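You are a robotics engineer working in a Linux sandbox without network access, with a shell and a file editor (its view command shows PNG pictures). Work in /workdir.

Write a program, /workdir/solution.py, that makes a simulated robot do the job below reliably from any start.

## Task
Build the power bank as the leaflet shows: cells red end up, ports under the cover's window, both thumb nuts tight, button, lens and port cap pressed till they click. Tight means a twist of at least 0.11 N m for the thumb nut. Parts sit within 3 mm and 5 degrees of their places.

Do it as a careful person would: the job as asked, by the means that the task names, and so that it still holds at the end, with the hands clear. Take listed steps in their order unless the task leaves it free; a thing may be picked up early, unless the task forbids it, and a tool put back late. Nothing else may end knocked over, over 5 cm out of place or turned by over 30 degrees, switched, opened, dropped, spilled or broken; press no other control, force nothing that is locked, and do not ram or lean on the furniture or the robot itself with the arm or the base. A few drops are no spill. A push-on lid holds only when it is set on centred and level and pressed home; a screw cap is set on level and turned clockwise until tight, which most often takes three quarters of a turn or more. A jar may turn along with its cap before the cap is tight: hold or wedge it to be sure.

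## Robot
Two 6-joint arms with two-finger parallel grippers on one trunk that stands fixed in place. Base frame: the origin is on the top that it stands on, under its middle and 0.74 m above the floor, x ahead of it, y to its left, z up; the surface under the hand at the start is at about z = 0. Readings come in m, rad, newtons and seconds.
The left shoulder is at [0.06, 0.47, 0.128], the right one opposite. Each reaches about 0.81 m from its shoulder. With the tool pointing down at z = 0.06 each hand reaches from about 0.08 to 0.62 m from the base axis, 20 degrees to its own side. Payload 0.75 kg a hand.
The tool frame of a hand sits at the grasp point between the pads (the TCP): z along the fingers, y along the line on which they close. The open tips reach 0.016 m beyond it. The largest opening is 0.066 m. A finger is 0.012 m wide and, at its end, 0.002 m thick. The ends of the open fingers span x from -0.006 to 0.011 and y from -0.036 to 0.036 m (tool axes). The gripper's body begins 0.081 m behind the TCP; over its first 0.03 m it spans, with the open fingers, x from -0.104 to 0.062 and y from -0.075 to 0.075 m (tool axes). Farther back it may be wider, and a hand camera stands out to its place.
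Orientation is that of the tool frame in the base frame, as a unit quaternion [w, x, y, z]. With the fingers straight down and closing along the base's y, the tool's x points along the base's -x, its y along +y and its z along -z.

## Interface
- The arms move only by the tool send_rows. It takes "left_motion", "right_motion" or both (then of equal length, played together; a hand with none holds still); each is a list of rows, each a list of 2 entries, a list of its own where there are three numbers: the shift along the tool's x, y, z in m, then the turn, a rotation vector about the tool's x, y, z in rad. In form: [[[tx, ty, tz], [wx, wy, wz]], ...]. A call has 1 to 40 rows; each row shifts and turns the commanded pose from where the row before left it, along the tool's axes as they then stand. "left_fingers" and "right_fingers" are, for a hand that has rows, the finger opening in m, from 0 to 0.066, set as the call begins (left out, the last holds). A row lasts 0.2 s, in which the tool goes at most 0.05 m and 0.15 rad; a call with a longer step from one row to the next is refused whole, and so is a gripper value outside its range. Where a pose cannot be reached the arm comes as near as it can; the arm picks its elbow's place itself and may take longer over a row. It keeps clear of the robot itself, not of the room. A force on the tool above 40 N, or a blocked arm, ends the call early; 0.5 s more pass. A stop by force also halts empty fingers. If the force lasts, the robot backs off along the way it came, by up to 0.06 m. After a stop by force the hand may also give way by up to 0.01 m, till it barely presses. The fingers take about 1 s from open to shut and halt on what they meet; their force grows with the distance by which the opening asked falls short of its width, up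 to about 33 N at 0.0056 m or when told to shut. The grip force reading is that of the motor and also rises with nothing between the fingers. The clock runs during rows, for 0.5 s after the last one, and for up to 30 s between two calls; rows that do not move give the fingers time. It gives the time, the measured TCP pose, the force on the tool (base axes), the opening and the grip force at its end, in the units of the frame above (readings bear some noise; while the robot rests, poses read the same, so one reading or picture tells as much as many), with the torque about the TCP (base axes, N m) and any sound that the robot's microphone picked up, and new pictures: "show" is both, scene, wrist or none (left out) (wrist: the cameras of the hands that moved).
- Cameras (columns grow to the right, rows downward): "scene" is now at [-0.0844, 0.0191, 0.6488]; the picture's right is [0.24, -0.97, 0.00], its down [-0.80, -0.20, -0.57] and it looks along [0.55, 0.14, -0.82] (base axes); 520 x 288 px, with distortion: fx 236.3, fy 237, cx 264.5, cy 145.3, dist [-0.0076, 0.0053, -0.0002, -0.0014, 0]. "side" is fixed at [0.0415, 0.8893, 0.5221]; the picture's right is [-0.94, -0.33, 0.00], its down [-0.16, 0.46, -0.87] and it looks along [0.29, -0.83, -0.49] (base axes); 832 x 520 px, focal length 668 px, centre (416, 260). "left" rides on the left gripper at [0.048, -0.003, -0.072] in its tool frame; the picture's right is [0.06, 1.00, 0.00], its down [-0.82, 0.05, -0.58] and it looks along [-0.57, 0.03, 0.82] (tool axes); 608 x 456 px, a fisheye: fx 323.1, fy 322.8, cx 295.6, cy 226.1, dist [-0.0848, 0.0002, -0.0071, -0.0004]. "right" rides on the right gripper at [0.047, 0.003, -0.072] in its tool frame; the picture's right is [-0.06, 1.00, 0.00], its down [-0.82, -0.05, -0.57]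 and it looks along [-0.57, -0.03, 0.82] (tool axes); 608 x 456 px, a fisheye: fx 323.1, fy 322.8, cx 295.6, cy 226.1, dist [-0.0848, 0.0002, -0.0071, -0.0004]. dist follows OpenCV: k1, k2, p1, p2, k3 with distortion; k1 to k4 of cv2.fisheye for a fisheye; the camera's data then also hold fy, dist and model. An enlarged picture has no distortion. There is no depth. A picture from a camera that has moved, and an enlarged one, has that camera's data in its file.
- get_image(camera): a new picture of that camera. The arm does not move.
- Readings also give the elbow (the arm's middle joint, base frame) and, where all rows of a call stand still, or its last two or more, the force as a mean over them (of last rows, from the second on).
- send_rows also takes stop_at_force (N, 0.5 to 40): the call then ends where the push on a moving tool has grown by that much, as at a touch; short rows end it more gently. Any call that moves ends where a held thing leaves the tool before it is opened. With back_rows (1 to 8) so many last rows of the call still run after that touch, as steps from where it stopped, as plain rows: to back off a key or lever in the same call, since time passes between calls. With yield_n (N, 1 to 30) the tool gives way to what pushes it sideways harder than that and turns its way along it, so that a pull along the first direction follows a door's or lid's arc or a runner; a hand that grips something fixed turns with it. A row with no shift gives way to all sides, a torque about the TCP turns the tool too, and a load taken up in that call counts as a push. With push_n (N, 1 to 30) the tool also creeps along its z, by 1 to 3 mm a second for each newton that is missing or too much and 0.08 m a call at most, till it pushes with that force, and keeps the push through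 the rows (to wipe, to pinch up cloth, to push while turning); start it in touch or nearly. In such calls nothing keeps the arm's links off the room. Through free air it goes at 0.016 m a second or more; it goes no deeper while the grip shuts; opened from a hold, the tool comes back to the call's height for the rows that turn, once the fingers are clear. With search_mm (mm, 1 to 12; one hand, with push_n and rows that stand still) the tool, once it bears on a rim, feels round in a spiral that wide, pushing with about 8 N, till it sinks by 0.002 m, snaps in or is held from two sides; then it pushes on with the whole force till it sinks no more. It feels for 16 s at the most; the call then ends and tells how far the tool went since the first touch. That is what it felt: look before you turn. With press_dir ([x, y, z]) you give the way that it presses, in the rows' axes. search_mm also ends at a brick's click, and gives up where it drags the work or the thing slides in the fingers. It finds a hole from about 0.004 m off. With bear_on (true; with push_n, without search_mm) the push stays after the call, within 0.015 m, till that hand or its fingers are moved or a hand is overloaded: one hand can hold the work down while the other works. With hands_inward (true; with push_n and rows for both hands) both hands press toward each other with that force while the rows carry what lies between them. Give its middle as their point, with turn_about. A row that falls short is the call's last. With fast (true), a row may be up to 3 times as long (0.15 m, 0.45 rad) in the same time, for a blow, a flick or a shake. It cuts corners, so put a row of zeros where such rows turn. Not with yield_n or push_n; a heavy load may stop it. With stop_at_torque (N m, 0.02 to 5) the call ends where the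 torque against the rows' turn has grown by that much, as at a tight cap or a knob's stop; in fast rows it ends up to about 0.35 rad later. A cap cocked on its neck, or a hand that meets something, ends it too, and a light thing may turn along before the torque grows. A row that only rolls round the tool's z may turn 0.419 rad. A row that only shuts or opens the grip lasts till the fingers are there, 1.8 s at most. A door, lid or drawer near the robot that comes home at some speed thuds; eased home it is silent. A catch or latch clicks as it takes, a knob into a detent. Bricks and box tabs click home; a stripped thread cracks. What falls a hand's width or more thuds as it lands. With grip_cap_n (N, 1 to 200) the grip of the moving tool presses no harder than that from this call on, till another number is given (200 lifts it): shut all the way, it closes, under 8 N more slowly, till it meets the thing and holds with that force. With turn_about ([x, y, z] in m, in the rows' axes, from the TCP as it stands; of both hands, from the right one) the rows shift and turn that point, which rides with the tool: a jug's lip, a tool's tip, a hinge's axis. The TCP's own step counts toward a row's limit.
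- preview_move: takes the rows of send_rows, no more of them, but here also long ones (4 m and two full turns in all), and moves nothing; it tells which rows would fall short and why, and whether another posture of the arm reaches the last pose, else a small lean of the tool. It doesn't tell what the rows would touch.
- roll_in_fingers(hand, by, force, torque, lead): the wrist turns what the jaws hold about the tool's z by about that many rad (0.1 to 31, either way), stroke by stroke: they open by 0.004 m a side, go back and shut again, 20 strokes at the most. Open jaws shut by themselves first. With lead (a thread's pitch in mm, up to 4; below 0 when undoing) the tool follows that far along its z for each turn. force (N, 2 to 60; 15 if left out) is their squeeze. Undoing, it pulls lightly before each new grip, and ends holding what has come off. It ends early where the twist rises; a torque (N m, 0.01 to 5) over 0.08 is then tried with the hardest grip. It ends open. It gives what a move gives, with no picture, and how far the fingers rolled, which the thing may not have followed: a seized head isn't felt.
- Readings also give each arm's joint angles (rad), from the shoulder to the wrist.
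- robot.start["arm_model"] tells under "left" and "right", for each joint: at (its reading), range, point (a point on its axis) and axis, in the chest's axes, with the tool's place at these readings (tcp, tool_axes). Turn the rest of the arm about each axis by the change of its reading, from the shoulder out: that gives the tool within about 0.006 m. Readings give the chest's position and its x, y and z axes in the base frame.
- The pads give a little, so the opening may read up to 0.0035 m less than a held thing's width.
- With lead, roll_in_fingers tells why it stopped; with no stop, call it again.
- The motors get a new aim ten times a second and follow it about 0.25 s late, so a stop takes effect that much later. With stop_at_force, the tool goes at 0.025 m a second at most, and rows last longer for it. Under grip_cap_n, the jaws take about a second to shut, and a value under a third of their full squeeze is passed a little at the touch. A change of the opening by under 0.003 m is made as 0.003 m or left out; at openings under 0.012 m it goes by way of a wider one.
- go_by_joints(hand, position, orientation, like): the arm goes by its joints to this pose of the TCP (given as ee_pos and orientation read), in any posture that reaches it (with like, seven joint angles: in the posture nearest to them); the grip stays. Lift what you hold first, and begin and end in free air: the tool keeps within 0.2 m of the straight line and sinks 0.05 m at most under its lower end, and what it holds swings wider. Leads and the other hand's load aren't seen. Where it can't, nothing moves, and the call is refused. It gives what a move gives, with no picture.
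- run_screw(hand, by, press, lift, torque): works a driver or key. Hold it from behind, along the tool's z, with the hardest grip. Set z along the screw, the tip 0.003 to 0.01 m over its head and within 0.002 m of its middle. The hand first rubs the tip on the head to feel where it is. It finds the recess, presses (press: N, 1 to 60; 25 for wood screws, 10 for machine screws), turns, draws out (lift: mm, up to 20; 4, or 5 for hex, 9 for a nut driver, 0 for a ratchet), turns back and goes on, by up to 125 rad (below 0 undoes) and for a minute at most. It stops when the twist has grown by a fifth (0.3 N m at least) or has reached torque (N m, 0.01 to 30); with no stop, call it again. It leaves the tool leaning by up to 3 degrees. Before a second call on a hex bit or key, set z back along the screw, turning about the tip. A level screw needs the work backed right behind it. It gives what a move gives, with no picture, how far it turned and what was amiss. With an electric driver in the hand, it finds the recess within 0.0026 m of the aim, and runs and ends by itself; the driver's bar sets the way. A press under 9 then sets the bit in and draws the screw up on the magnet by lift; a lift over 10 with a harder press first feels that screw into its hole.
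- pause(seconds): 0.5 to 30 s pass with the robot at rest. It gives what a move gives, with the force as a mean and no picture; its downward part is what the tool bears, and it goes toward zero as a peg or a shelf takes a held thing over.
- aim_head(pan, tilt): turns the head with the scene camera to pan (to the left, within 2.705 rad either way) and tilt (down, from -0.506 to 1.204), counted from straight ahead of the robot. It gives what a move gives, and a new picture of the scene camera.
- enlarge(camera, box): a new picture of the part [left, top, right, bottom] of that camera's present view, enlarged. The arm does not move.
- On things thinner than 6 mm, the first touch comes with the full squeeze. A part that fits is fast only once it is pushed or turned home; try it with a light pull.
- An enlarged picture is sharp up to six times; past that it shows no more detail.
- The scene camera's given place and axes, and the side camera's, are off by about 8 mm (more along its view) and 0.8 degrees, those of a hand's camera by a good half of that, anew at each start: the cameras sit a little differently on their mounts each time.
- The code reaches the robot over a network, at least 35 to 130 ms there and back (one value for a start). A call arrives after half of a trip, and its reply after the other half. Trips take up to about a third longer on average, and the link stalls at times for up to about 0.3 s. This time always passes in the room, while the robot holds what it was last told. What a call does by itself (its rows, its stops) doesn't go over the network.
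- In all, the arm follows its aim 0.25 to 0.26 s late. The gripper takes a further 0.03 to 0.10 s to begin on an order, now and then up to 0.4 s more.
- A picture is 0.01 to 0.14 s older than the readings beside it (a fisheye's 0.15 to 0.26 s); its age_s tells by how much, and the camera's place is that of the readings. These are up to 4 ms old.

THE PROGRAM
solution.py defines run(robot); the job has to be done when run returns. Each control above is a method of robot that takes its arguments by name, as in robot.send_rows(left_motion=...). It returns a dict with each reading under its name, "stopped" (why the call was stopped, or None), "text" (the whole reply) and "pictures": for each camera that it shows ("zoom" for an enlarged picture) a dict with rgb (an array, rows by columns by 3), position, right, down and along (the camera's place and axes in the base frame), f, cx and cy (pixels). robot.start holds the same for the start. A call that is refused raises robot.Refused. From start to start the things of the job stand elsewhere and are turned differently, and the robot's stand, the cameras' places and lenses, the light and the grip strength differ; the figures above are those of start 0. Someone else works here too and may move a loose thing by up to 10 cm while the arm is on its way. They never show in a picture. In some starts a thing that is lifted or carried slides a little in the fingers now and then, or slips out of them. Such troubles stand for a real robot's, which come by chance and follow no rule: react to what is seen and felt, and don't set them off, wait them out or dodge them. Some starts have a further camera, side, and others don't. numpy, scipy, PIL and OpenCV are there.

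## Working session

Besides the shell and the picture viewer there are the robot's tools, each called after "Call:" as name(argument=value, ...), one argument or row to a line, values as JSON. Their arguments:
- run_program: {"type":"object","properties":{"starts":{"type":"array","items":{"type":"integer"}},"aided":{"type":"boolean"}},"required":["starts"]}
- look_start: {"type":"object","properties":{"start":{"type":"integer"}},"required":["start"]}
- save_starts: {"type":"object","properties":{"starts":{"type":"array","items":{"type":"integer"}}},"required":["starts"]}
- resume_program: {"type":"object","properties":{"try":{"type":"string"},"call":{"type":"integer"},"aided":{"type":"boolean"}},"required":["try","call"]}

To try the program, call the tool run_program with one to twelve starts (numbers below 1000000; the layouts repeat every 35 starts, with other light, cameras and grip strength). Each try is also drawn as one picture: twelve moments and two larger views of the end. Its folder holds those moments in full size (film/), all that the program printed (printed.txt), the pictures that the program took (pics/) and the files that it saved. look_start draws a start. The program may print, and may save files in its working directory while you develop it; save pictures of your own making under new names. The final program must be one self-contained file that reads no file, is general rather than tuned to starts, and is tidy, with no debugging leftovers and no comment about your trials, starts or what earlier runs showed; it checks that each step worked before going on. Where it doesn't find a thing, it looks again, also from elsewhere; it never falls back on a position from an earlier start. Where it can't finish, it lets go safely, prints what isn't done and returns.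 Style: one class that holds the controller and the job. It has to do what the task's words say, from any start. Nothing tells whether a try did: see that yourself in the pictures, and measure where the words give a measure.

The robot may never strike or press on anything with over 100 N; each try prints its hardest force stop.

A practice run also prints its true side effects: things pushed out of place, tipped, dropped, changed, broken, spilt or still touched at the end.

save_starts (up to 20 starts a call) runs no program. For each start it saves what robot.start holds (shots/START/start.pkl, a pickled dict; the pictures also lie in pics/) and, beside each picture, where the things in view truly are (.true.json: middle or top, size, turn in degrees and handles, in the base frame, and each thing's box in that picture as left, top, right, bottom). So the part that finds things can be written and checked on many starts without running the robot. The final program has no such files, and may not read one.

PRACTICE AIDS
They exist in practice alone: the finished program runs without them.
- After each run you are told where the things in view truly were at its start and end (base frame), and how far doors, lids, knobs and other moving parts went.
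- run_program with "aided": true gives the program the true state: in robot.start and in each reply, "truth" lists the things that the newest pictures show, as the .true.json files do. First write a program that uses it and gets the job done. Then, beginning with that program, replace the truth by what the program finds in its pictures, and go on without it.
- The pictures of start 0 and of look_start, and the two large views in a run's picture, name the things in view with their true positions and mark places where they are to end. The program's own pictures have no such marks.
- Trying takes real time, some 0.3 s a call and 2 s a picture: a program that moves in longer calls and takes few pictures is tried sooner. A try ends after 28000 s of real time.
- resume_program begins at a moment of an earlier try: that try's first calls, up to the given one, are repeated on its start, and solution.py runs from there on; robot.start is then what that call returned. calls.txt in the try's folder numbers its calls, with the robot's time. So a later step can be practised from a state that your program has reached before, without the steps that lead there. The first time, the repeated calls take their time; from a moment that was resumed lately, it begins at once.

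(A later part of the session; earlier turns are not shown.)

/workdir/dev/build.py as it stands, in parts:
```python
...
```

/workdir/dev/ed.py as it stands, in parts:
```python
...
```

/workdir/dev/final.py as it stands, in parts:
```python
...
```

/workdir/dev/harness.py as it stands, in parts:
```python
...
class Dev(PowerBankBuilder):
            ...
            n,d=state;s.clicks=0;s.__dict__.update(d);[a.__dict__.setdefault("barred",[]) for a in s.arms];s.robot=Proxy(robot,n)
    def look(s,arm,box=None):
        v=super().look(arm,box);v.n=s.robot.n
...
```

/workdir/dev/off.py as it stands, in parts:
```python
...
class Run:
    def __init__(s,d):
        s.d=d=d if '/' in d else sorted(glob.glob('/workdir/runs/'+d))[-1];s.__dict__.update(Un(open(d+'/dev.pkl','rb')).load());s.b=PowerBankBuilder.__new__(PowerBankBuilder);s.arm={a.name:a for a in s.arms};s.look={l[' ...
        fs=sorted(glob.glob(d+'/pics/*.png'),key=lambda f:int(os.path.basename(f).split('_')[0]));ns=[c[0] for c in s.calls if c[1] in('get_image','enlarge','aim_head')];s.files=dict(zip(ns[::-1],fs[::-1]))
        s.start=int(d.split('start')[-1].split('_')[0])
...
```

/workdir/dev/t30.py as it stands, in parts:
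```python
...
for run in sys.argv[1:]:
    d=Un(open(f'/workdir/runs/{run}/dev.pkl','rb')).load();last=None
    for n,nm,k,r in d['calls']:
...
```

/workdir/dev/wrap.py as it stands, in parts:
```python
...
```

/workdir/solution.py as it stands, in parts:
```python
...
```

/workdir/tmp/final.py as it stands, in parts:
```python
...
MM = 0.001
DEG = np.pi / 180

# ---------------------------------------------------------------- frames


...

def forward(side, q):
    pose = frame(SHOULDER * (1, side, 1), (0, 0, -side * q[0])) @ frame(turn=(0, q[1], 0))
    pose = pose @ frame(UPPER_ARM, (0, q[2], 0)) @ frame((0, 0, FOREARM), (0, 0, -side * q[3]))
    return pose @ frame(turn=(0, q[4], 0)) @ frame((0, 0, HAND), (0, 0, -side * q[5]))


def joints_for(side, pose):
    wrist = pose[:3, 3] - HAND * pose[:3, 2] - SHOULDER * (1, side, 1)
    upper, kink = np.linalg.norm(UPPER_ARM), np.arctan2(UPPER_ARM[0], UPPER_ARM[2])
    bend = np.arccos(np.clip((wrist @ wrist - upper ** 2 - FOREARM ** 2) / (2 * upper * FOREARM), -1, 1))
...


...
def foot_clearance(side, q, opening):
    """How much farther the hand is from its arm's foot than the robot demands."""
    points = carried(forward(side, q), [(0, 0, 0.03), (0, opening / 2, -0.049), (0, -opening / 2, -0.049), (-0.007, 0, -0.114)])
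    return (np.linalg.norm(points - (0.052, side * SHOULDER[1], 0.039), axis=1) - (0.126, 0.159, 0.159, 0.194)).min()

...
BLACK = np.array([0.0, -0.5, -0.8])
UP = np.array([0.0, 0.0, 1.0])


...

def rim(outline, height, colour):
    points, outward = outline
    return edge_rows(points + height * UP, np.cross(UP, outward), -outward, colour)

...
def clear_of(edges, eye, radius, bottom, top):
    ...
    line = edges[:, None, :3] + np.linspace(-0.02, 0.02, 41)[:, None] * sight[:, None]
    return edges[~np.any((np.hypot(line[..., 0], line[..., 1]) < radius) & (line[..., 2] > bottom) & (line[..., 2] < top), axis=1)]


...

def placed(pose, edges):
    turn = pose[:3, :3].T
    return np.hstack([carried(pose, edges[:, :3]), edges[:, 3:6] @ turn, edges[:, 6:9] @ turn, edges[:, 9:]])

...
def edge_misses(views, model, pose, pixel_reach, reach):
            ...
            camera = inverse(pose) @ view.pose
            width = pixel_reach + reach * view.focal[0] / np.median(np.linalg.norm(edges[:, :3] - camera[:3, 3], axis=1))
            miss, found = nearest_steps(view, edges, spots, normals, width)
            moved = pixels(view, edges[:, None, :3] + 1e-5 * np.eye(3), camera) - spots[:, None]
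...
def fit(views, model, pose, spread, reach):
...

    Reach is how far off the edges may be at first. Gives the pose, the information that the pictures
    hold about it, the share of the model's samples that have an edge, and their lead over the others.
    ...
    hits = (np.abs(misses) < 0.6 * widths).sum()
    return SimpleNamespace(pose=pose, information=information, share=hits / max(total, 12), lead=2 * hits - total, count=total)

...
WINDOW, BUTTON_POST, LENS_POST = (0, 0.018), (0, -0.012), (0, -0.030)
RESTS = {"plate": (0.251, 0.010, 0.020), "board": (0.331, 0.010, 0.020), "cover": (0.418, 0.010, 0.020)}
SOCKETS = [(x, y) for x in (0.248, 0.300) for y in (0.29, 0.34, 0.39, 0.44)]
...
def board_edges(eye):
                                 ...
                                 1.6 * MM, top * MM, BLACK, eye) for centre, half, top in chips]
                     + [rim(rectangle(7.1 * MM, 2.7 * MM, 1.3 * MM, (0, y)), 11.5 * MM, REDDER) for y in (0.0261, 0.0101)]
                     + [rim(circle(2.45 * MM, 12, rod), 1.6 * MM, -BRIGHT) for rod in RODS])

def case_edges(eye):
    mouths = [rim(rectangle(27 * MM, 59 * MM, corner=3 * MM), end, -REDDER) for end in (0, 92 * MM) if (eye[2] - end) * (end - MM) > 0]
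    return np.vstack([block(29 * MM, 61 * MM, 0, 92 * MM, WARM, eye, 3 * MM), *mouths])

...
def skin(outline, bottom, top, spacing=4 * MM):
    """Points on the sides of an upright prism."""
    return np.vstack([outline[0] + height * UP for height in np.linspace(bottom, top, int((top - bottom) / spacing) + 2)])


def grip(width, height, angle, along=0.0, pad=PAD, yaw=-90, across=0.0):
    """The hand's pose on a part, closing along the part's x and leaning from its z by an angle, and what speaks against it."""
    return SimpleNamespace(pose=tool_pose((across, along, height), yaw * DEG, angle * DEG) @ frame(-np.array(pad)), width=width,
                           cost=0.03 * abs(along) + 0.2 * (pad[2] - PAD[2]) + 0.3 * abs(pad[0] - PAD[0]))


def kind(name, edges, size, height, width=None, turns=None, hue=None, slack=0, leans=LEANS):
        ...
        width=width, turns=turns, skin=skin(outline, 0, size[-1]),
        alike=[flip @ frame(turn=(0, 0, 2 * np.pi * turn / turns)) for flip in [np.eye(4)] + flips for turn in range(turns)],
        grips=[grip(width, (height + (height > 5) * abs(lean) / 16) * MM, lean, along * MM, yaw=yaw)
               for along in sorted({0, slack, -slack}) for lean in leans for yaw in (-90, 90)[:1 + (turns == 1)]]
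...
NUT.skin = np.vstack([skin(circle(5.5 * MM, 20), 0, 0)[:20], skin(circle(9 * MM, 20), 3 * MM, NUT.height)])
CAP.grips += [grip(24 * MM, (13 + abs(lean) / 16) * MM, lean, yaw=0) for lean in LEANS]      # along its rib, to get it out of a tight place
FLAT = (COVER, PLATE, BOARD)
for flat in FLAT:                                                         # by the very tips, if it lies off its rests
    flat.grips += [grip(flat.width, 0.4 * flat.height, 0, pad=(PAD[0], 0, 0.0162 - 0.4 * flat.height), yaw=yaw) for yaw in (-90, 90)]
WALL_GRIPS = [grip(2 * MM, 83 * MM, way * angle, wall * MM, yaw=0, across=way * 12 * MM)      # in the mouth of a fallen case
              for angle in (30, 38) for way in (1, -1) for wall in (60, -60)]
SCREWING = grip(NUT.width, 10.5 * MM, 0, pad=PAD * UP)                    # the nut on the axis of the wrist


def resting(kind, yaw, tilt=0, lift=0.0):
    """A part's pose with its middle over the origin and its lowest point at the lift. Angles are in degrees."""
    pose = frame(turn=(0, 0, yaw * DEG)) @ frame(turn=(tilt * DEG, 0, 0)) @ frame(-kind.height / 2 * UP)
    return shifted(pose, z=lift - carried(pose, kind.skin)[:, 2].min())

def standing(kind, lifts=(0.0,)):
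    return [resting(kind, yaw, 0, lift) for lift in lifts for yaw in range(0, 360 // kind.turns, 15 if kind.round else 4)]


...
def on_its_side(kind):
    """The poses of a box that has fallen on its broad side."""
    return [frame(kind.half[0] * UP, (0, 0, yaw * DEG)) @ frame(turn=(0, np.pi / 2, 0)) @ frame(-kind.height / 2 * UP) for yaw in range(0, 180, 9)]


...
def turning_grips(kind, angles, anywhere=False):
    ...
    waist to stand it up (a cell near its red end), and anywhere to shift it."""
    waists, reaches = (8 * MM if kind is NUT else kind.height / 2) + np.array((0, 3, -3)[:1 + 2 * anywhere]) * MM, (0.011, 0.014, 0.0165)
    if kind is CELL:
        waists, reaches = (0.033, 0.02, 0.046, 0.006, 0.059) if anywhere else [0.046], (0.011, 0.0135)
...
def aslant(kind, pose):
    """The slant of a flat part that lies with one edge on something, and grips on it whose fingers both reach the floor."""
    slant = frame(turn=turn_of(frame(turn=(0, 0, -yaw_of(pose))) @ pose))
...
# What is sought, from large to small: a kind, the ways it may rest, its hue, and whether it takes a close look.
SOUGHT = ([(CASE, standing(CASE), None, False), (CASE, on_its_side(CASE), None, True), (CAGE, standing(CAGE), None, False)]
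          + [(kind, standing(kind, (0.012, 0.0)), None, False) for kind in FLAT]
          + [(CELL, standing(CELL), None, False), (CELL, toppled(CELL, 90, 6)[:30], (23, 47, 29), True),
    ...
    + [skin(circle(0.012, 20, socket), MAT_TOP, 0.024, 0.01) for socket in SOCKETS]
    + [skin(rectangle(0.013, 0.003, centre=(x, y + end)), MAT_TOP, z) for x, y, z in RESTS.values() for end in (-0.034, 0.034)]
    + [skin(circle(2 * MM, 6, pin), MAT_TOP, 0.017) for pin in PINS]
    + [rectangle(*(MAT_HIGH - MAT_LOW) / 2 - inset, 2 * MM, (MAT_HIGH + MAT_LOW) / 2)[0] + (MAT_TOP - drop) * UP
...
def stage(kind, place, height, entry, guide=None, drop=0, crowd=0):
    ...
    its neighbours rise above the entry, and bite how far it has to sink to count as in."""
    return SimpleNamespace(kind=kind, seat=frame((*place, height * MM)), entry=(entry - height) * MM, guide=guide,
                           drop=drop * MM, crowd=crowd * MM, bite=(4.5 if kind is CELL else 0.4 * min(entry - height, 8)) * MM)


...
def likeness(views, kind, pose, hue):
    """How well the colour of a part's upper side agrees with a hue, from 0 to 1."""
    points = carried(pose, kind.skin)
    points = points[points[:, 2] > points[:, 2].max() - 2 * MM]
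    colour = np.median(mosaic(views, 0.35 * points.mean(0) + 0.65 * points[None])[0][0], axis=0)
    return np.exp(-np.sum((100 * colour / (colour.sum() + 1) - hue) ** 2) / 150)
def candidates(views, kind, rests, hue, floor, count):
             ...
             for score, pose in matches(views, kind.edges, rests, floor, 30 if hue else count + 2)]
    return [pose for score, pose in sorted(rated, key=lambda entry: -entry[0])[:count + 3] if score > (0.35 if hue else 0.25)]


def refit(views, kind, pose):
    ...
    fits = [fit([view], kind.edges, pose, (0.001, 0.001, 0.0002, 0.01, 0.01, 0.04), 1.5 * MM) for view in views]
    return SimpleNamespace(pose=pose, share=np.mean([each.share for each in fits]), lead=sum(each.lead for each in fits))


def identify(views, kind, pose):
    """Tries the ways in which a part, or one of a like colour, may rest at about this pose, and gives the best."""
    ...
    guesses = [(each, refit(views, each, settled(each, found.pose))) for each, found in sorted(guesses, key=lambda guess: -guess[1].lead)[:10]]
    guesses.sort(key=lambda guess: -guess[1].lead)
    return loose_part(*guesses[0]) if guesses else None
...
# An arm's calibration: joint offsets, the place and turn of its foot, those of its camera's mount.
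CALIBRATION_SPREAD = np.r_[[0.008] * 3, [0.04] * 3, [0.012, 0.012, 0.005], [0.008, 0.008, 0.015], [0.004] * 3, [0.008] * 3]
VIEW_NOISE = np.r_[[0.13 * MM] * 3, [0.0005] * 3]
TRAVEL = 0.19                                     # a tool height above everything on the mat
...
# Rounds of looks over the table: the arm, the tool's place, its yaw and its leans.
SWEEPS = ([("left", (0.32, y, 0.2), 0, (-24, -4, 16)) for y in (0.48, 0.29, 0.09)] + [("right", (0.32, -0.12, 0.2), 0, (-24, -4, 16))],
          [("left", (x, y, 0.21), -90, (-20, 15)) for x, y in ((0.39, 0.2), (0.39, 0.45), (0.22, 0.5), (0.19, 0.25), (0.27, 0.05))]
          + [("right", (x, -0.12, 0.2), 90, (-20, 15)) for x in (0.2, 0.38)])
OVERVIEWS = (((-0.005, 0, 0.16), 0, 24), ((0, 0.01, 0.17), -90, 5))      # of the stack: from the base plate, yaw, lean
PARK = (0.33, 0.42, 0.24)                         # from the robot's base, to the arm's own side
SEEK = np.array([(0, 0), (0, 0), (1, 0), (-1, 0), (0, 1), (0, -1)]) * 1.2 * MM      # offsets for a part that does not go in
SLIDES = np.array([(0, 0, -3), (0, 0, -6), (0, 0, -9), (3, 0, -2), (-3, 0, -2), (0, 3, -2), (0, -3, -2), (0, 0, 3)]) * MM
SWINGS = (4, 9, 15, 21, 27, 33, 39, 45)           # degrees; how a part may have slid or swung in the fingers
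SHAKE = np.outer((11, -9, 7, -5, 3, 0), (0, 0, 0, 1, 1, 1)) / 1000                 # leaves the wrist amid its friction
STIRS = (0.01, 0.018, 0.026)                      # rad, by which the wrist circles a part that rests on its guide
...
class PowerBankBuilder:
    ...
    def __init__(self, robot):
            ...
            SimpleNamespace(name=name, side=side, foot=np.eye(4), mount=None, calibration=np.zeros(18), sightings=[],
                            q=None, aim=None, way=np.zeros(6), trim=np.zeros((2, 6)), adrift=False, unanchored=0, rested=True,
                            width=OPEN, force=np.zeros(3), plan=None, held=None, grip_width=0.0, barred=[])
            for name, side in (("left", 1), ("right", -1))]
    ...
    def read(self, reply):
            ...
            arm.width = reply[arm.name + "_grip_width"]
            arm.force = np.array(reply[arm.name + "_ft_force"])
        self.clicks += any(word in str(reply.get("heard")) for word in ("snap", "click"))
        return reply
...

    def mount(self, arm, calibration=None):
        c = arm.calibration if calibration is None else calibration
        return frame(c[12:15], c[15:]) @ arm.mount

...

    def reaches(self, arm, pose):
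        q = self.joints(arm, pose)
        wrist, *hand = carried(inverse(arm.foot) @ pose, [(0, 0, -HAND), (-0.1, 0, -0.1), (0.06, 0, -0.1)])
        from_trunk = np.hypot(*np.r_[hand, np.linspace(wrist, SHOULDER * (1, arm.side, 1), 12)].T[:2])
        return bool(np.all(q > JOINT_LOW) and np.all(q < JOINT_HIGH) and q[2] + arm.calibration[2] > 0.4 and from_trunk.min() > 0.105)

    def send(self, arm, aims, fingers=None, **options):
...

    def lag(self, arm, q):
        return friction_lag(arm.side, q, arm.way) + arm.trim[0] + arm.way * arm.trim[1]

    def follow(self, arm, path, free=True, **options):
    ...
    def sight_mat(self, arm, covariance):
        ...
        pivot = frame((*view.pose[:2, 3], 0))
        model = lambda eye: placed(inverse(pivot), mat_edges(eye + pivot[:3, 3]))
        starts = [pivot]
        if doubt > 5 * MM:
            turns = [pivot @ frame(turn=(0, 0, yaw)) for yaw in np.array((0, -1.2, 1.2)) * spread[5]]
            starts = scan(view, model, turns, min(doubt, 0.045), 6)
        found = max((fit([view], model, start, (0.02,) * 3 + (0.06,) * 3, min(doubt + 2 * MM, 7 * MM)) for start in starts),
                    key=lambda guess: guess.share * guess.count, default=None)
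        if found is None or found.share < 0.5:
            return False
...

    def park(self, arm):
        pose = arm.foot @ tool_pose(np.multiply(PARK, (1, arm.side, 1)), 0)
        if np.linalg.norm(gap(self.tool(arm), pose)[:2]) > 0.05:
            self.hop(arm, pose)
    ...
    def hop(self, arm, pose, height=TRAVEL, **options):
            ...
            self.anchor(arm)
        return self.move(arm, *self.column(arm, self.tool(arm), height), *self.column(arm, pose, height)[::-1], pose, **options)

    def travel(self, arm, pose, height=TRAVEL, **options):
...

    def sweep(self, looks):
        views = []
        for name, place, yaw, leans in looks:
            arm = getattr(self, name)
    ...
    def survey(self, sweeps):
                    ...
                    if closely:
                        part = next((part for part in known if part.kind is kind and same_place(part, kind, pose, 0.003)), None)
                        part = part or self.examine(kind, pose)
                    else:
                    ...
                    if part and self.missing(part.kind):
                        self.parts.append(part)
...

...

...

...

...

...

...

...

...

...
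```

```bash
cd /workdir; cat > tmp/tidy.py <<'E'
import sys;sys.path.insert(0,'dev')
from ed import *
sub('a_geom',
('''    points = carried(forward(side, q), [(0, 0, 0.03), (0, opening / 2, -0.049), (0, -opening / 2, -0.049), (-0.007, 0, -0.114)])
''','''    spheres = [(0, 0, 0.03), (0, opening / 2, -0.049), (0, -opening / 2, -0.049), (-0.007, 0, -0.114)]
    points = carried(forward(side, q), spheres)
'''),
('''    return edges[~np.any((np.hypot(line[..., 0], line[..., 1]) < radius) & (line[..., 2] > bottom) & (line[..., 2] < top), axis=1)]
''','''    inside = (np.hypot(line[..., 0], line[..., 1]) < radius) & (line[..., 2] > bottom) & (line[..., 2] < top)
    return edges[~inside.any(axis=1)]
'''),
('''            width = pixel_reach + reach * view.focal[0] / np.median(np.linalg.norm(edges[:, :3] - camera[:3, 3], axis=1))
''','''            distance = np.median(np.linalg.norm(edges[:, :3] - camera[:3, 3], axis=1))
            width = pixel_reach + reach * view.focal[0] / distance
'''),
('''information=information, share=hits / max(total, 12), lead=2 * hits - total, count=total)''','''information=information, count=total,
                           share=hits / max(total, 12), lead=2 * hits - total)'''),
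('def forward(side, q):\n','def forward(side, q):\n    """The tool\'s pose in the robot\'s base frame at six joint angles. Side is 1 for left and -1 for right."""\n'),
('def joints_for(side, pose):\n','def joints_for(side, pose):\n    """The reverse: the joint angles, with the elbow up."""\n'),
('def rim(outline, height, colour):\n','def rim(outline, height, colour):\n    """The edge samples of a level outline."""\n'),
('def placed(pose, edges):\n','def placed(pose, edges):\n    """Edge samples, carried to a pose."""\n'))
sub('b_kit',
('''                     + [rim(rectangle(7.1 * MM, 2.7 * MM, 1.3 * MM, (0, y)), 11.5 * MM, REDDER) for y in (0.0261, 0.0101)]
''','''                     + [rim(rectangle(7.1 * MM, 2.7 * MM, 1.3 * MM, port), 11.5 * MM, REDDER) for port in PORTS]
'''),
('RESTS = {','PORTS = ((0, 0.0261), (0, 0.0101))\nRESTS = {'),
('''end, -REDDER) for end in (0, 92 * MM) if''','''end, -REDDER)
              for end in (0, 92 * MM) if'''),
('''    return np.vstack([outline[0] + height * UP for height in np.linspace(bottom, top, int((top - bottom) / spacing) + 2)])
''','''    heights = np.linspace(bottom, top, int((top - bottom) / spacing) + 2)
    return np.vstack([outline[0] + height * UP for height in heights])
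'''),
('''    """The hand's pose on a part, closing along the part's x and leaning from its z by an angle, and what speaks against it."""
    return SimpleNamespace(pose=tool_pose((across, along, height), yaw * DEG, angle * DEG) @ frame(-np.array(pad)), width=width,
                           cost=0.03 * abs(along) + 0.2 * (pad[2] - PAD[2]) + 0.3 * abs(pad[0] - PAD[0]))
''','''    """The hand's pose on a part, closing along the part's x and leaning from its z by an angle, and its cost."""
    pose = tool_pose((across, along, height), yaw * DEG, angle * DEG) @ frame(-np.array(pad))
    cost = 0.03 * abs(along) + 0.2 * (pad[2] - PAD[2]) + 0.3 * abs(pad[0] - PAD[0])
    return SimpleNamespace(pose=pose, width=width, cost=cost)
'''),
(''' / turns)) for flip in [np.eye(4)] + flips for turn in range(turns)],''',''' / turns))
               for flip in [np.eye(4)] + flips for turn in range(turns)],'''),
('''CAP.grips += [grip(24 * MM, (13 + abs(lean) / 16) * MM, lean, yaw=0) for lean in LEANS]      # along its rib, to get it out of a tight place
FLAT = (COVER, PLATE, BOARD)
for flat in FLAT:                                                         # by the very tips, if it lies off its rests
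    flat.grips += [grip(flat.width, 0.4 * flat.height, 0, pad=(PAD[0], 0, 0.0162 - 0.4 * flat.height), yaw=yaw) for yaw in (-90, 90)]
WALL_GRIPS = [grip(2 * MM, 83 * MM, way * angle, wall * MM, yaw=0, across=way * 12 * MM)      # in the mouth of a fallen case
              for angle in (30, 38) for way in (1, -1) for wall in (60, -60)]
SCREWING = grip(NUT.width, 10.5 * MM, 0, pad=PAD * UP)                    # the nut on the axis of the wrist
''','''FLAT = (COVER, PLATE, BOARD)

# Further grips: along the cap's rib, to get it out of a tight place; on a flat part with the very tips, if it
# lies off its rests; on the wall in the mouth of a fallen case; and on a nut with its axis on that of the wrist.
CAP.grips += [grip(24 * MM, (13 + abs(lean) / 16) * MM, lean, yaw=0) for lean in LEANS]
for flat in FLAT:
    flat.grips += [grip(flat.width, 0.4 * flat.height, 0, pad=(PAD[0], 0, 0.0162 - 0.4 * flat.height), yaw=yaw)
                   for yaw in (-90, 90)]
WALL_GRIPS = [grip(2 * MM, 83 * MM, way * angle, wall * MM, yaw=0, across=way * 12 * MM)
              for angle in (30, 38) for way in (1, -1) for wall in (60, -60)]
SCREWING = grip(NUT.width, 10.5 * MM, 0, pad=PAD * UP)
'''),
('''    return [resting(kind, yaw, 0, lift) for lift in lifts for yaw in range(0, 360 // kind.turns, 15 if kind.round else 4)]
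''','''    yaws = range(0, 360 // kind.turns, 15 if kind.round else 4)
    return [resting(kind, yaw, 0, lift) for lift in lifts for yaw in yaws]
'''),
('''    return [frame(kind.half[0] * UP, (0, 0, yaw * DEG)) @ frame(turn=(0, np.pi / 2, 0)) @ frame(-kind.height / 2 * UP) for yaw in range(0, 180, 9)]
''','''    fallen = frame(turn=(0, np.pi / 2, 0)) @ frame(-kind.height / 2 * UP)
    return [frame(kind.half[0] * UP, (0, 0, yaw * DEG)) @ fallen for yaw in range(0, 180, 9)]
'''),
('''    waists, reaches = (8 * MM if kind is NUT else kind.height / 2) + np.array((0, 3, -3)[:1 + 2 * anywhere]) * MM, (0.011, 0.014, 0.0165)
''','''    waists = (8 * MM if kind is NUT else kind.height / 2) + np.array((0, 3, -3) if anywhere else [0]) * MM
    reaches = (0.011, 0.014, 0.0165)
'''),
('''lies with one edge on something, and grips on it whose fingers both reach the floor."""''','''lies with one edge on something, and grips that reach down to its low edge."""'''),
('''(CASE, on_its_side(CASE), None, True), (CAGE, standing(CAGE), None, False)]''','''(CASE, on_its_side(CASE), None, True),
           (CAGE, standing(CAGE), None, False)]'''),
('''MAT_TOP, z) for x, y, z in RESTS.values()''','''MAT_TOP, z)
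       for x, y, z in RESTS.values()'''),
('''    return SimpleNamespace(kind=kind, seat=frame((*place, height * MM)), entry=(entry - height) * MM, guide=guide,
                           drop=drop * MM, crowd=crowd * MM, bite=(4.5 if kind is CELL else 0.4 * min(entry - height, 8)) * MM)
''','''    bite = 4.5 if kind is CELL else 0.4 * min(entry - height, 8)
    return SimpleNamespace(kind=kind, seat=frame((*place, height * MM)), entry=(entry - height) * MM, guide=guide,
                           drop=drop * MM, crowd=crowd * MM, bite=bite * MM)
'''),
('''    return [pose for score, pose in sorted(rated, key=lambda entry: -entry[0])[:count + 3] if score > (0.35 if hue else 0.25)]
''','''    rated.sort(key=lambda entry: -entry[0])
    return [pose for score, pose in rated[:count + 3] if score > (0.35 if hue else 0.25)]
'''),
('''for each in fits]), lead=sum(''','''for each in fits]),
                           lead=sum('''))
cut('b_kit','def identify(','    guesses.sort(key','''def ways_to_rest(kind, pose):
    """The ways in which a part may rest if it is seen at about this pose."""
    if kind is CELL:
        heading = np.arctan2(pose[0, 2], -pose[1, 2]) / DEG
        return [resting(kind, heading + turn, 90) for turn in (0, 180)] + standing(kind)
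    if kind.round:
        upside_down = [] if kind is SPACER else [resting(kind, 0, 180)]
        return standing(kind) + toppled(kind) + upside_down + (toppled(kind, 43, 45) if kind is NUT else [])
    upright = [resting(kind, yaw_of(pose) / DEG + turn) for turn in (-8, 0, 8)]
    return upright + (on_its_side(kind) if kind is CASE else [])


def identify(views, kind, pose, note):
    """Tries the ways in which a part, or one of a like colour, may rest at about this pose, and gives the best."""
    guesses, middle, doubt = [], middle_of(kind, pose), 0.04 if kind is CASE else 0.006
    floors = {float(floor_under(middle + 0.008 * side)) for side in AROUND}
    spread = (0.003, 0.003, 0.0015, 0.06, 0.06, 0.2)
    for each in (NUT, LENS) if kind is NUT or kind is LENS else (kind,):
        for rest in ways_to_rest(each, pose):
            for floor in floors:
                for start in scan(views[0], each.edges, [shifted(rest, *middle[:2], floor)], doubt, 1):
                    guesses.append((each, fit(views, each.edges, start, spread, doubt / 4)))
    guesses.sort(key=lambda guess: -guess[1].lead)
    guesses = [(each, refit(views, each, settled(each, found.pose))) for each, found in guesses[:10]]
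''')
sub('a_geom',('UP = np.array([0.0, 0.0, 1.0])\n',''),('DEG = np.pi / 180\n','DEG = np.pi / 180\nUP = np.array([0.0, 0.0, 1.0])\nAROUND = np.r_[np.eye(3), -np.eye(3)]\n'))
sub('c_ctl',
('''[0.012, 0.012, 0.005], [0.008, 0.008, 0.015], [0.004] * 3, [0.008] * 3]''','''[0.012, 0.012, 0.005], [0.008, 0.008, 0.015],
                           [0.004] * 3, [0.008] * 3]'''),
('''(0.48, 0.29, 0.09)] + [("right"''','''(0.48, 0.29, 0.09)]
          + [("right"'''),
('''(-20, 15)) for x, y in ((0.39''','''(-20, 15))
           for x, y in ((0.39'''),
('''SEEK = np.array([(0, 0), (0, 0), (1, 0), (-1, 0), (0, 1), (0, -1)]) * 1.2 * MM      # offsets for a part that does not go in
SLIDES = np.array([(0, 0, -3), (0, 0, -6), (0, 0, -9), (3, 0, -2), (-3, 0, -2), (0, 3, -2), (0, -3, -2), (0, 0, 3)]) * MM
SWINGS = (4, 9, 15, 21, 27, 33, 39, 45)           # degrees; how a part may have slid or swung in the fingers
''','''# Offsets at which a part that does not go in is tried again.
SEEK = np.array([(0, 0), (0, 0), (1, 0), (-1, 0), (0, 1), (0, -1)]) * 1.2 * MM
# How a part may have slid in the fingers, and by how many degrees it may have swung.
SLIDES = MM * np.array([(0, 0, -3), (0, 0, -6), (0, 0, -9), (3, 0, -2), (-3, 0, -2),
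                        (0, 3, -2), (0, -3, -2), (0, 0, 3)])
SWINGS = (4, 9, 15, 21, 27, 33, 39, 45)
'''),
('''                            q=None, aim=None, way=np.zeros(6), trim=np.zeros((2, 6)), adrift=False, unanchored=0, rested=True,
                            width=OPEN, force=np.zeros(3), plan=None,''','''                            q=None, aim=None, way=np.zeros(6), trim=np.zeros((2, 6)), adrift=False, unanchored=0,
                            rested=True, width=OPEN, plan=None,'''),
('''            arm.force = np.array(reply[arm.name + "_ft_force"])
''',''),
('''    def reaches(self, arm, pose):
''','''    def reaches(self, arm, pose):
        """Whether the joints allow a pose, with the elbow well bent and the arm clear of the trunk."""
'''),
('''        return bool(np.all(q > JOINT_LOW) and np.all(q < JOINT_HIGH) and q[2] + arm.calibration[2] > 0.4 and from_trunk.min() > 0.105)
''','''        within_limits = np.all(q > JOINT_LOW) and np.all(q < JOINT_HIGH)
        return bool(within_limits and q[2] + arm.calibration[2] > 0.4 and from_trunk.min() > 0.105)
'''),
('''        found = max((fit([view], model, start, (0.02,) * 3 + (0.06,) * 3, min(doubt + 2 * MM, 7 * MM)) for start in starts),
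                    key=lambda guess: guess.share * guess.count, default=None)
''','''        fits = [fit([view], model, start, (0.02,) * 3 + (0.06,) * 3, min(doubt + 2 * MM, 7 * MM)) for start in starts]
        found = max(fits, key=lambda guess: guess.share * guess.count, default=None)
'''),
('''        model = lambda eye: placed(inverse(pivot), mat_edges(eye + pivot[:3, 3]))
        starts = [pivot]
''','''        starts = [pivot]

        def model(eye):
            return placed(inverse(pivot), mat_edges(eye + pivot[:3, 3]))

'''),
('''        return self.move(arm, *self.column(arm, self.tool(arm), height), *self.column(arm, pose, height)[::-1], pose, **options)
''','''        up, down = self.column(arm, self.tool(arm), height), self.column(arm, pose, height)[::-1]
        return self.move(arm, *up, *down, pose, **options)
'''),
('''    def mount(self, arm, calibration=None):
''','''    def mount(self, arm, calibration=None):
        """The camera's true pose on the tool."""
'''),
('''    def lag(self, arm, q):
''','''    def lag(self, arm, q):
        """How far the aim has to lead the joints: by their friction and load, and by what earlier moves missed."""
'''),
('''    def park(self, arm):
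''','''    def park(self, arm):
        """Takes the hand up and to its own side."""
'''))
sub('d_find',
('''                        part = next((part for part in known if part.kind is kind and same_place(part, kind, pose, 0.003)), None)
                        part = part or self.examine(kind, pose)
                    else:
                        part = loose_part(kind, fit(views, kind.edges, pose, (0.003, 0.003, 0.004, 0.02, 0.02, 0.05), 2.5 * MM))
''','''                        unmoved = [part for part in known if part.kind is kind and same_place(part, kind, pose, 0.003)]
                        part = unmoved[0] if unmoved else self.examine(kind, pose)
                    else:
                        spread = (0.003, 0.003, 0.004, 0.02, 0.02, 0.05)
                        part = loose_part(kind, fit(views, kind.edges, pose, spread, 2.5 * MM))
'''),
('''                        yield SimpleNamespace(arm=arm, pose=pose, heading=heading, rating=room + clear - 0.02 * distance)
''','''                        rating = room + clear - 0.02 * distance
                        yield SimpleNamespace(arm=arm, pose=pose, heading=heading, rating=rating)
'''),
('''        pairs = [(a, b) for a in options for b in options if a.arm is b.arm and 1 < (a.heading - b.heading) % (2 * np.pi) < 2.5]
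        for option in max(pairs, key=lambda pair: pair[0].rating + pair[1].rating + 0.002 * abs(np.cos(pair[0].heading - first)), default=()):
            self.travel(option.arm, option.pose, fingers=OPEN)
            views.append(self.close_look(option.arm, self.look(option.arm), middle + (kind.half[1] + kind.height / 2) * np.r_[np.eye(3), -np.eye(3)]))
''','''        pairs = [(a.rating + b.rating + 0.002 * abs(np.cos(a.heading - first)), a, b) for a in options for b in options
                 if a.arm is b.arm and 1 < (a.heading - b.heading) % (2 * np.pi) < 2.5]
        bounds = middle + (kind.half[1] + kind.height / 2) * AROUND
        for option in max(pairs, key=lambda pair: pair[0], default=())[1:]:
            self.travel(option.arm, option.pose, fingers=OPEN)
            views.append(self.close_look(option.arm, self.look(option.arm), bounds))
'''),
('''    def sweep(self, looks):
''','''    def sweep(self, looks):
        """The views of one round of looks."""
'''))
sub('e_plan',
('''        goals = [(worth, pose, self.obstacles(pose, [part])) for worth, pose in sorted(goals, key=lambda goal: -goal[0])]
''','''        goals = sorted(goals, key=lambda goal: -goal[0])
        goals = [(worth, pose, self.obstacles(pose, [part])) for worth, pose in goals]
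'''),
('''            places = places[np.linalg.norm((places - middle_of(shunned.kind, shunned.pose))[:, :2], axis=1) > NEXT_TO + 0.005]
''','''            away = np.linalg.norm((places - middle_of(shunned.kind, shunned.pose))[:, :2], axis=1)
            places = places[away > NEXT_TO + 0.005]
'''),
('''        spots = []
        for index in np.argsort(-np.minimum(clear - size, 0.04) - 3 * places[:, 2] + 0.02 * np.linalg.norm(places - BASE, axis=1)):
''','''        worth = np.minimum(clear - size, 0.04) + 3 * places[:, 2] - 0.02 * np.linalg.norm(places - BASE, axis=1)
        spots = []
        for index in np.argsort(-worth):
'''),
('''            stands = [resting(kind, yaw) for yaw in range(0, 360 // kind.turns, 30)]
            goals = [(self.best_plan(part, shifted(stand, *spot), endings).rating, shifted(stand, *spot)) for spot in spots for stand in stands]
''','''            stands = [shifted(resting(kind, yaw), *spot) for spot in spots for yaw in range(0, 360 // kind.turns, 30)]
            goals = [(self.best_plan(part, pose, endings).rating, pose) for pose in stands]
'''),
('''        yield self.endings(part, self.arms, turning_grips(kind, (45, 60, 75, 82, 90, 98, 105, 120, 135, 148), True), goals)
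''','''        grips = turning_grips(kind, (45, 60, 75, 82, 90, 98, 105, 120, 135, 148), anywhere=True)
        yield self.endings(part, self.arms, grips, goals)
'''),
('turning_grips(part.kind, (90,), True)','turning_grips(part.kind, (90,), anywhere=True)'),
('''        rests = [(0.005, rest) for rest in standing(CELL)] + [(0.001, rest) for rest in toppled(CELL)]
        goals = [(worth, shifted(rest, *spot)) for spot in self.free_spots(part) for worth, rest in rests if part.kind is CELL]
''','''        if part.kind is not CELL:
            return arm.plan.start
        rests = [(0.005, rest) for rest in standing(CELL)] + [(0.001, rest) for rest in toppled(CELL)]
        goals = [(worth, shifted(rest, *spot)) for spot in self.free_spots(part) for worth, rest in rests]
'''))
sub('f_hand',
('''"""Turns some joints a little and lets the others rest. One that creeps in free air shows that the aim is off."""''','''"""Turns some joints a little and lets the others rest. One that creeps shows that the aim is off."""'''),
('''        self.send(arm, [aim + change * turned * min((row + 1) / rows, 1) + offset for row, offset in enumerate(offsets)])
''','''        progress = np.minimum(np.arange(1, len(offsets) + 1) / rows, 1)
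        self.send(arm, aim + np.outer(progress, change * turned) + offsets)
'''),
('''        view = self.close_look(arm, wide, np.vstack([carried(shifted(pose, z=slide), kind.skin) for slide in (0, -0.008)]))
''','''        points = carried(pose, kind.skin)
        view = self.close_look(arm, wide, np.vstack([points, points - 0.008 * UP]))
'''),
('''@ arm.held for angle in SWINGS for way''','''@ arm.held
                  for angle in SWINGS for way'''),
('''        arm, kind = self.left, stage.kind
        for place, yaw, lean in OVERVIEWS:''','''        arm, kind, spread = self.left, stage.kind, (0.001, 0.001, 0.002, 0.02, 0.02, 0.02)
        for place, yaw, lean in OVERVIEWS:'''),
('''            view = self.close_look(arm, self.look(arm), carried(self.base, skin(rectangle(0.03, 0.06), 0.04, 0.11, 0.05)))
            seat = self.base @ stage.seat
            found = max((fit([view], kind.edges, shifted(seat, z=height), (0.001, 0.001, 0.002, 0.02, 0.02, 0.02), 2.5 * MM)
                         for height in (0, 0.005, 0.01)), key=lambda guess: guess.share)
''','''            bounds = carried(self.base, skin(rectangle(0.03, 0.06), 0.04, 0.11, 0.05))
            view, seat = self.close_look(arm, self.look(arm), bounds), self.base @ stage.seat
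            fits = [fit([view], kind.edges, shifted(seat, z=height), spread, 2.5 * MM) for height in (0, 0.005, 0.01)]
            found = max(fits, key=lambda guess: guess.share)
'''),
('''    def release(self, arm):
''','''    def release(self, arm):
        """Opens the fingers a little and lifts them off the part."""
'''),
('''    def measure_guide(self, arm, guide, wide):
''','''    def measure_guide(self, arm, guide, wide):
        """The same, from a close look past the held part."""
'''),
('''    def complete(self, stage):
''','''    def complete(self, stage):
        """Does one step of the leaflet. After a mishap it looks for the parts again, then also from other sides."""
'''),
('''    def prepare(self):
''','''    def prepare(self):
        """Finds the mat, calibrates the arms on it and finds the parts."""
'''),
('''    def build(self):
''','''    def build(self):
        """Does the whole job, or as much of it as it can, and takes the hands clear."""
'''))
E
python3 tmp/tidy.py && python3 - <<'E'
s=open('/workdir/dev/harness.py').read()
s=s.replace("    def look(s,arm,box=None):","    def read(s,reply):\n        for a in s.arms: a.force=np.array(reply[a.name+'_ft_force'])\n        return super().read(reply)\n    def look(s,arm,box=None):",1)
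open('/workdir/dev/harness.py','w').write(s)
E
python3 dev/build.py; python3 dev/final.py tmp/final.py; python3 dev/lint.py tmp/final.py | cut -c1-300; awk 'length>120{print NR": "$0}' tmp/final.py
```

```text
1745 lines
unused method __init__
unused global run
Counter({120: 9})
['shifted', 'inverse', 'turn_of', 'yaw_of', 'tilt_of', 'between', 'carried', 'conceal', 'given_pose', 'sample', 'in_sight', 'edge_rows', 'rectangle', 'cylinder', 'grid', 'cage_edges', 'cell_edges', 'plate_edges', 'spacer_edges', 'board_edges', 'case_edges', 'cover_edges', 'nut_edges', 'cap_edges', '
['# Offsets at which a part that does not go in is tried again.']
```

Call:
save_starts(
  starts=[98,99],
)

```text
shots/98: start.pkl, pics/000_scene.true.json, pics/000_right.true.json, pics/000_left.true.json, pics/000_side.true.json
shots/99: start.pkl, pics/000_scene.true.json, pics/000_right.true.json, pics/000_left.true.json, pics/000_side.true.json
```

```bash
cd /workdir; ls runs/051_start99/pics | head -12; ls runs/051_start99/pics | wc -l; cat runs/051_start99/pics/$(ls runs/051_start99/pics | grep json | sed -n 6p); echo;  head -5 runs/051_start99/calls.txt | cut -c1-200; cat dev/t52.py | head -30
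```

```text
000_left.json
000_left.png
000_right.json
000_right.png
000_scene.json
000_scene.png
000_side.json
000_side.png
001_left.json
001_left.png
002_right.json
002_right.png
526
{"position": [0.348, -0.4677, 0.2762], "right": [0.058, 0.9983, -0.0004], "down": [0.8236, -0.0476, 0.5651], "along": [0.5642, -0.0331, -0.825], "f": 323.1, "cx": 295.6, "cy": 226.1, "fy": 322.8, "dist": [-0.0848, 0.0002, -0.0071, -0.0004], "model": "fisheye", "age_s": 0.188}
1 0.1 s get_image
2 0.2 s get_image
3 1.4 s aim_head
4 1.5 s get_image
5 2.5 s go_by_joints
from off import *
ims=[]
for a in sys.argv[1:]:
    name,n=a.split(':');r=Run(name);n=int(n)
    ns=[l['n'] for l in r.looks if l['box'] is not None and l['n']<=n][-2:]
    for k in ns:
        im=draw(r.view(k,False));cv2.putText(im,name[-2:]+' '+str(k),(3,32),0,1.1,(0,255,255),2);ims.append(im)
mont(ims,'/workdir/tmp/a.jpg',4,340)
```

```bash
cd /workdir; cat > dev/replay.py <<'E'
"""replay.py FILE RUN START: feeds a recorded try to a final file and compares its calls."""
import sys,glob,json,pickle,importlib.util
sys.path.insert(0,'/workdir/dev')
from harness import Un,np
from PIL import Image
spec=importlib.util.spec_from_file_location('fin',sys.argv[1]);fin=importlib.util.module_from_spec(spec);spec.loader.exec_module(fin)
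run=f'/workdir/runs/{sys.argv[2]}';calls=Un(open(run+'/dev.pkl','rb')).load()['calls']
pics=sorted(glob.glob(run+'/pics/*.png'));pics=[p for p in pics if '/000_' not in p]
class R:
    class Refused(Exception): pass
    def __init__(s): s.start=pickle.load(open(f'/workdir/shots/{sys.argv[3]}/start.pkl','rb'));s.i=0;s.p=0;s.worst=0
    def __getattr__(s,name):
        def call(**k):
            n,nm,kk,r=calls[s.i];s.i+=1
            assert nm==name and set(k)==set(kk),(n,nm,name,k.keys(),kk.keys())
            for a in k:
                if isinstance(k[a],str): assert k[a]==kk[a]
                else:
                    assert np.shape(k[a])==np.shape(kk[a]),(n,a)
                    d=np.abs(np.subtract(k[a],kk[a])).max()
                    if d>max(3*s.worst,1e-7): print(n,name,a,d)
                    s.worst=max(s.worst,d)
            r=dict(r)
            if name in('get_image','enlarge','aim_head'):
                f=pics[s.p];s.p+=1;d=json.load(open(f[:-3]+'json'));d['rgb']=np.array(Image.open(f).convert('RGB'))
                r['pictures']={f[:-4].split('_')[-1]:d}
            return r
        return call
r=R()
try: fin.run(r)
finally: print('calls',r.i,'of',len(calls),'worst',r.worst)
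E
(python3 dev/replay.py tmp/final.py 051_start98 98 2>&1 | tail -12) & (python3 dev/replay.py tmp/final.py 051_start99 99 2>&1 | tail -12); wait
```

```text
    views = [view for looks in sweeps for view in self.sweep(looks)]
                                                  ~~~~~~~~~~^^^^^^^
  File "/workdir/tmp/final.py", line 1176, in sweep
    views.append(self.look(arm))
                 ~~~~~~~~~^^^^^
  File "/workdir/tmp/final.py", line 1025, in look
    view = make_view(self.picture(arm.name, box), self.tool(arm) @ mount, fingers)
                     ~~~~~~~~~~~~^^^^^^^^^^^^^^^
  File "/workdir/tmp/final.py", line 1014, in picture
    return self.robot.get_image(camera=camera)["pictures"][camera]
           ~~~~~~~~~~~~~~~~~~~~~~~~~~~~~~~~~~~~~~~~~~~~~~~^^^^^^^^
KeyError: 'left'
    views = [view for looks in sweeps for view in self.sweep(looks)]
                                                  ~~~~~~~~~~^^^^^^^
  File "/workdir/tmp/final.py", line 1176, in sweep
    views.append(self.look(arm))
                 ~~~~~~~~~^^^^^
  File "/workdir/tmp/final.py", line 1025, in look
    view = make_view(self.picture(arm.name, box), self.tool(arm) @ mount, fingers)
                     ~~~~~~~~~~~~^^^^^^^^^^^^^^^
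  File "/workdir/tmp/final.py", line 1014, in picture
    return self.robot.get_image(camera=camera)["pictures"][camera]
           ~~~~~~~~~~~~~~~~~~~~~~~~~~~~~~~~~~~~~~~~~~~~~~~^^^^^^^^
KeyError: 'right'
```

```bash
cd /workdir; ls runs/051_start99/pics/*.png | xargs -n1 basename | sed -n '20,40p;255,270p' | tr '\n' ' '; grep -c "get_image\|enlarge\|aim_head" runs/051_start99/calls.txt; grep -n "def view" -A12 dev/off.py
```

```text
051_left.png 054_left.png 058_left.png 061_left.png 065_left.png 069_left.png 073_left.png 076_left.png 080_left.png 083_left.png 087_left.png 090_left.png 094_left.png 097_left.png 1006_right.png 1007_zoom.png 1015_right.png 1016_zoom.png 1019_right.png 101_left.png 1020_zoom.png 977_right.png 980_right.png 983_right.png 986_right.png 987_zoom.png 990_right.png 991_zoom.png 995_right.png 996_zoom.png 259
13:    def view(s,n,final=True):
14-        l=s.look[n];a=s.arm[l['arm']];m=s.b.mount(a);pose=s.b.tool(a,l['q'])@m if final else l['pose']
15-        for q,c,_ in a.sightings:
16-            if final and np.allclose(q,l['q']): pose=c
17-        v=make_view(s.pic(n),pose,[carried(inverse(m),c) for c in finger_points(l['width'])]);v.centre=l['centre'];v.n=n;v.tool=pose@inverse(m);return v
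18-    def truth(s):
19-        th=json.load(open(f'/workdir/shots/{s.start%35}/pics/000_scene.true.json'))['things']
20-        o=[x for x in th if x['name']=='contact plate'][0]['centre'][1]-.01
21-        for x in th: x['centre'][1]-=o
22-        return th
23-def draw(v,model=None,pose=None,scale=1,im=None,col=(255,0,255),mask=False):
24-    if im is None: im=cv2.resize(v.rgb[...,::-1],None,fx=scale,fy=scale,interpolation=cv2.INTER_CUBIC)
25-    if mask:
```

```bash
cd /workdir; sed -i "s|f=pics\[s.p\];s.p+=1;|f=glob.glob(run+'/pics/%03d_*.png'%n)[0];|" dev/replay.py
(python3 dev/replay.py tmp/final.py 051_start98 98 2>&1 | tail -12) & (python3 dev/replay.py tmp/final.py 051_start99 99 2>&1 | tail -12); wait
```

```text
  File "/workdir/tmp/final.py", line 1084, in sight_mat
    view = self.look(arm)
  File "/workdir/tmp/final.py", line 1025, in look
    view = make_view(self.picture(arm.name, box), self.tool(arm) @ mount, fingers)
                     ~~~~~~~~~~~~^^^^^^^^^^^^^^^
  File "/workdir/tmp/final.py", line 1014, in picture
    return self.robot.get_image(camera=camera)["pictures"][camera]
           ~~~~~~~~~~~~~~~~~~~~^^^^^^^^^^^^^^^
  File "/workdir/dev/replay.py", line 25, in call
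    f=glob.glob(run+'/pics/%03d_*.png'%n)[0];d=json.load(open(f[:-3]+'json'));d['rgb']=np.array(Image.open(f).convert('RGB'))
      ~~~~~~~~~~~~~~~~~~~~~~~~~~~~~~~~~~~^^^
IndexError: list index out of range
  File "/workdir/tmp/final.py", line 1084, in sight_mat
    view = self.look(arm)
  File "/workdir/tmp/final.py", line 1025, in look
    view = make_view(self.picture(arm.name, box), self.tool(arm) @ mount, fingers)
                     ~~~~~~~~~~~~^^^^^^^^^^^^^^^
  File "/workdir/tmp/final.py", line 1014, in picture
    return self.robot.get_image(camera=camera)["pictures"][camera]
           ~~~~~~~~~~~~~~~~~~~~^^^^^^^^^^^^^^^
  File "/workdir/dev/replay.py", line 25, in call
    f=glob.glob(run+'/pics/%03d_*.png'%n)[0];d=json.load(open(f[:-3]+'json'));d['rgb']=np.array(Image.open(f).convert('RGB'))
      ~~~~~~~~~~~~~~~~~~~~~~~~~~~~~~~~~~~^^^
IndexError: list index out of range
```

```bash
cd /workdir; python3 - <<'E'
s=open('dev/replay.py').read()
s=s.replace("f=glob.glob(run+'/pics/%03d_*.png'%n)[0];","f=pics[s.p];s.p+=1;").replace("pics=sorted(glob.glob(run+'/pics/*.png'))","pics=sorted(glob.glob(run+'/pics/*.png'),key=lambda p:int(p.split('/')[-1].split('_')[0]))")
open('dev/replay.py','w').write(s)
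E
(python3 dev/replay.py tmp/final.py 051_start98 98 2>&1 | tail -12) & (python3 dev/replay.py tmp/final.py 051_start99 99 2>&1 | tail -12); wait
```

```text
The power bank is built.
calls 1123 of 1123 worst 0
The power bank is built.
calls 1098 of 1098 worst 0
```

```bash
cd /workdir; cp dev/wrap.py solution.py
```

```text
(no output)
```

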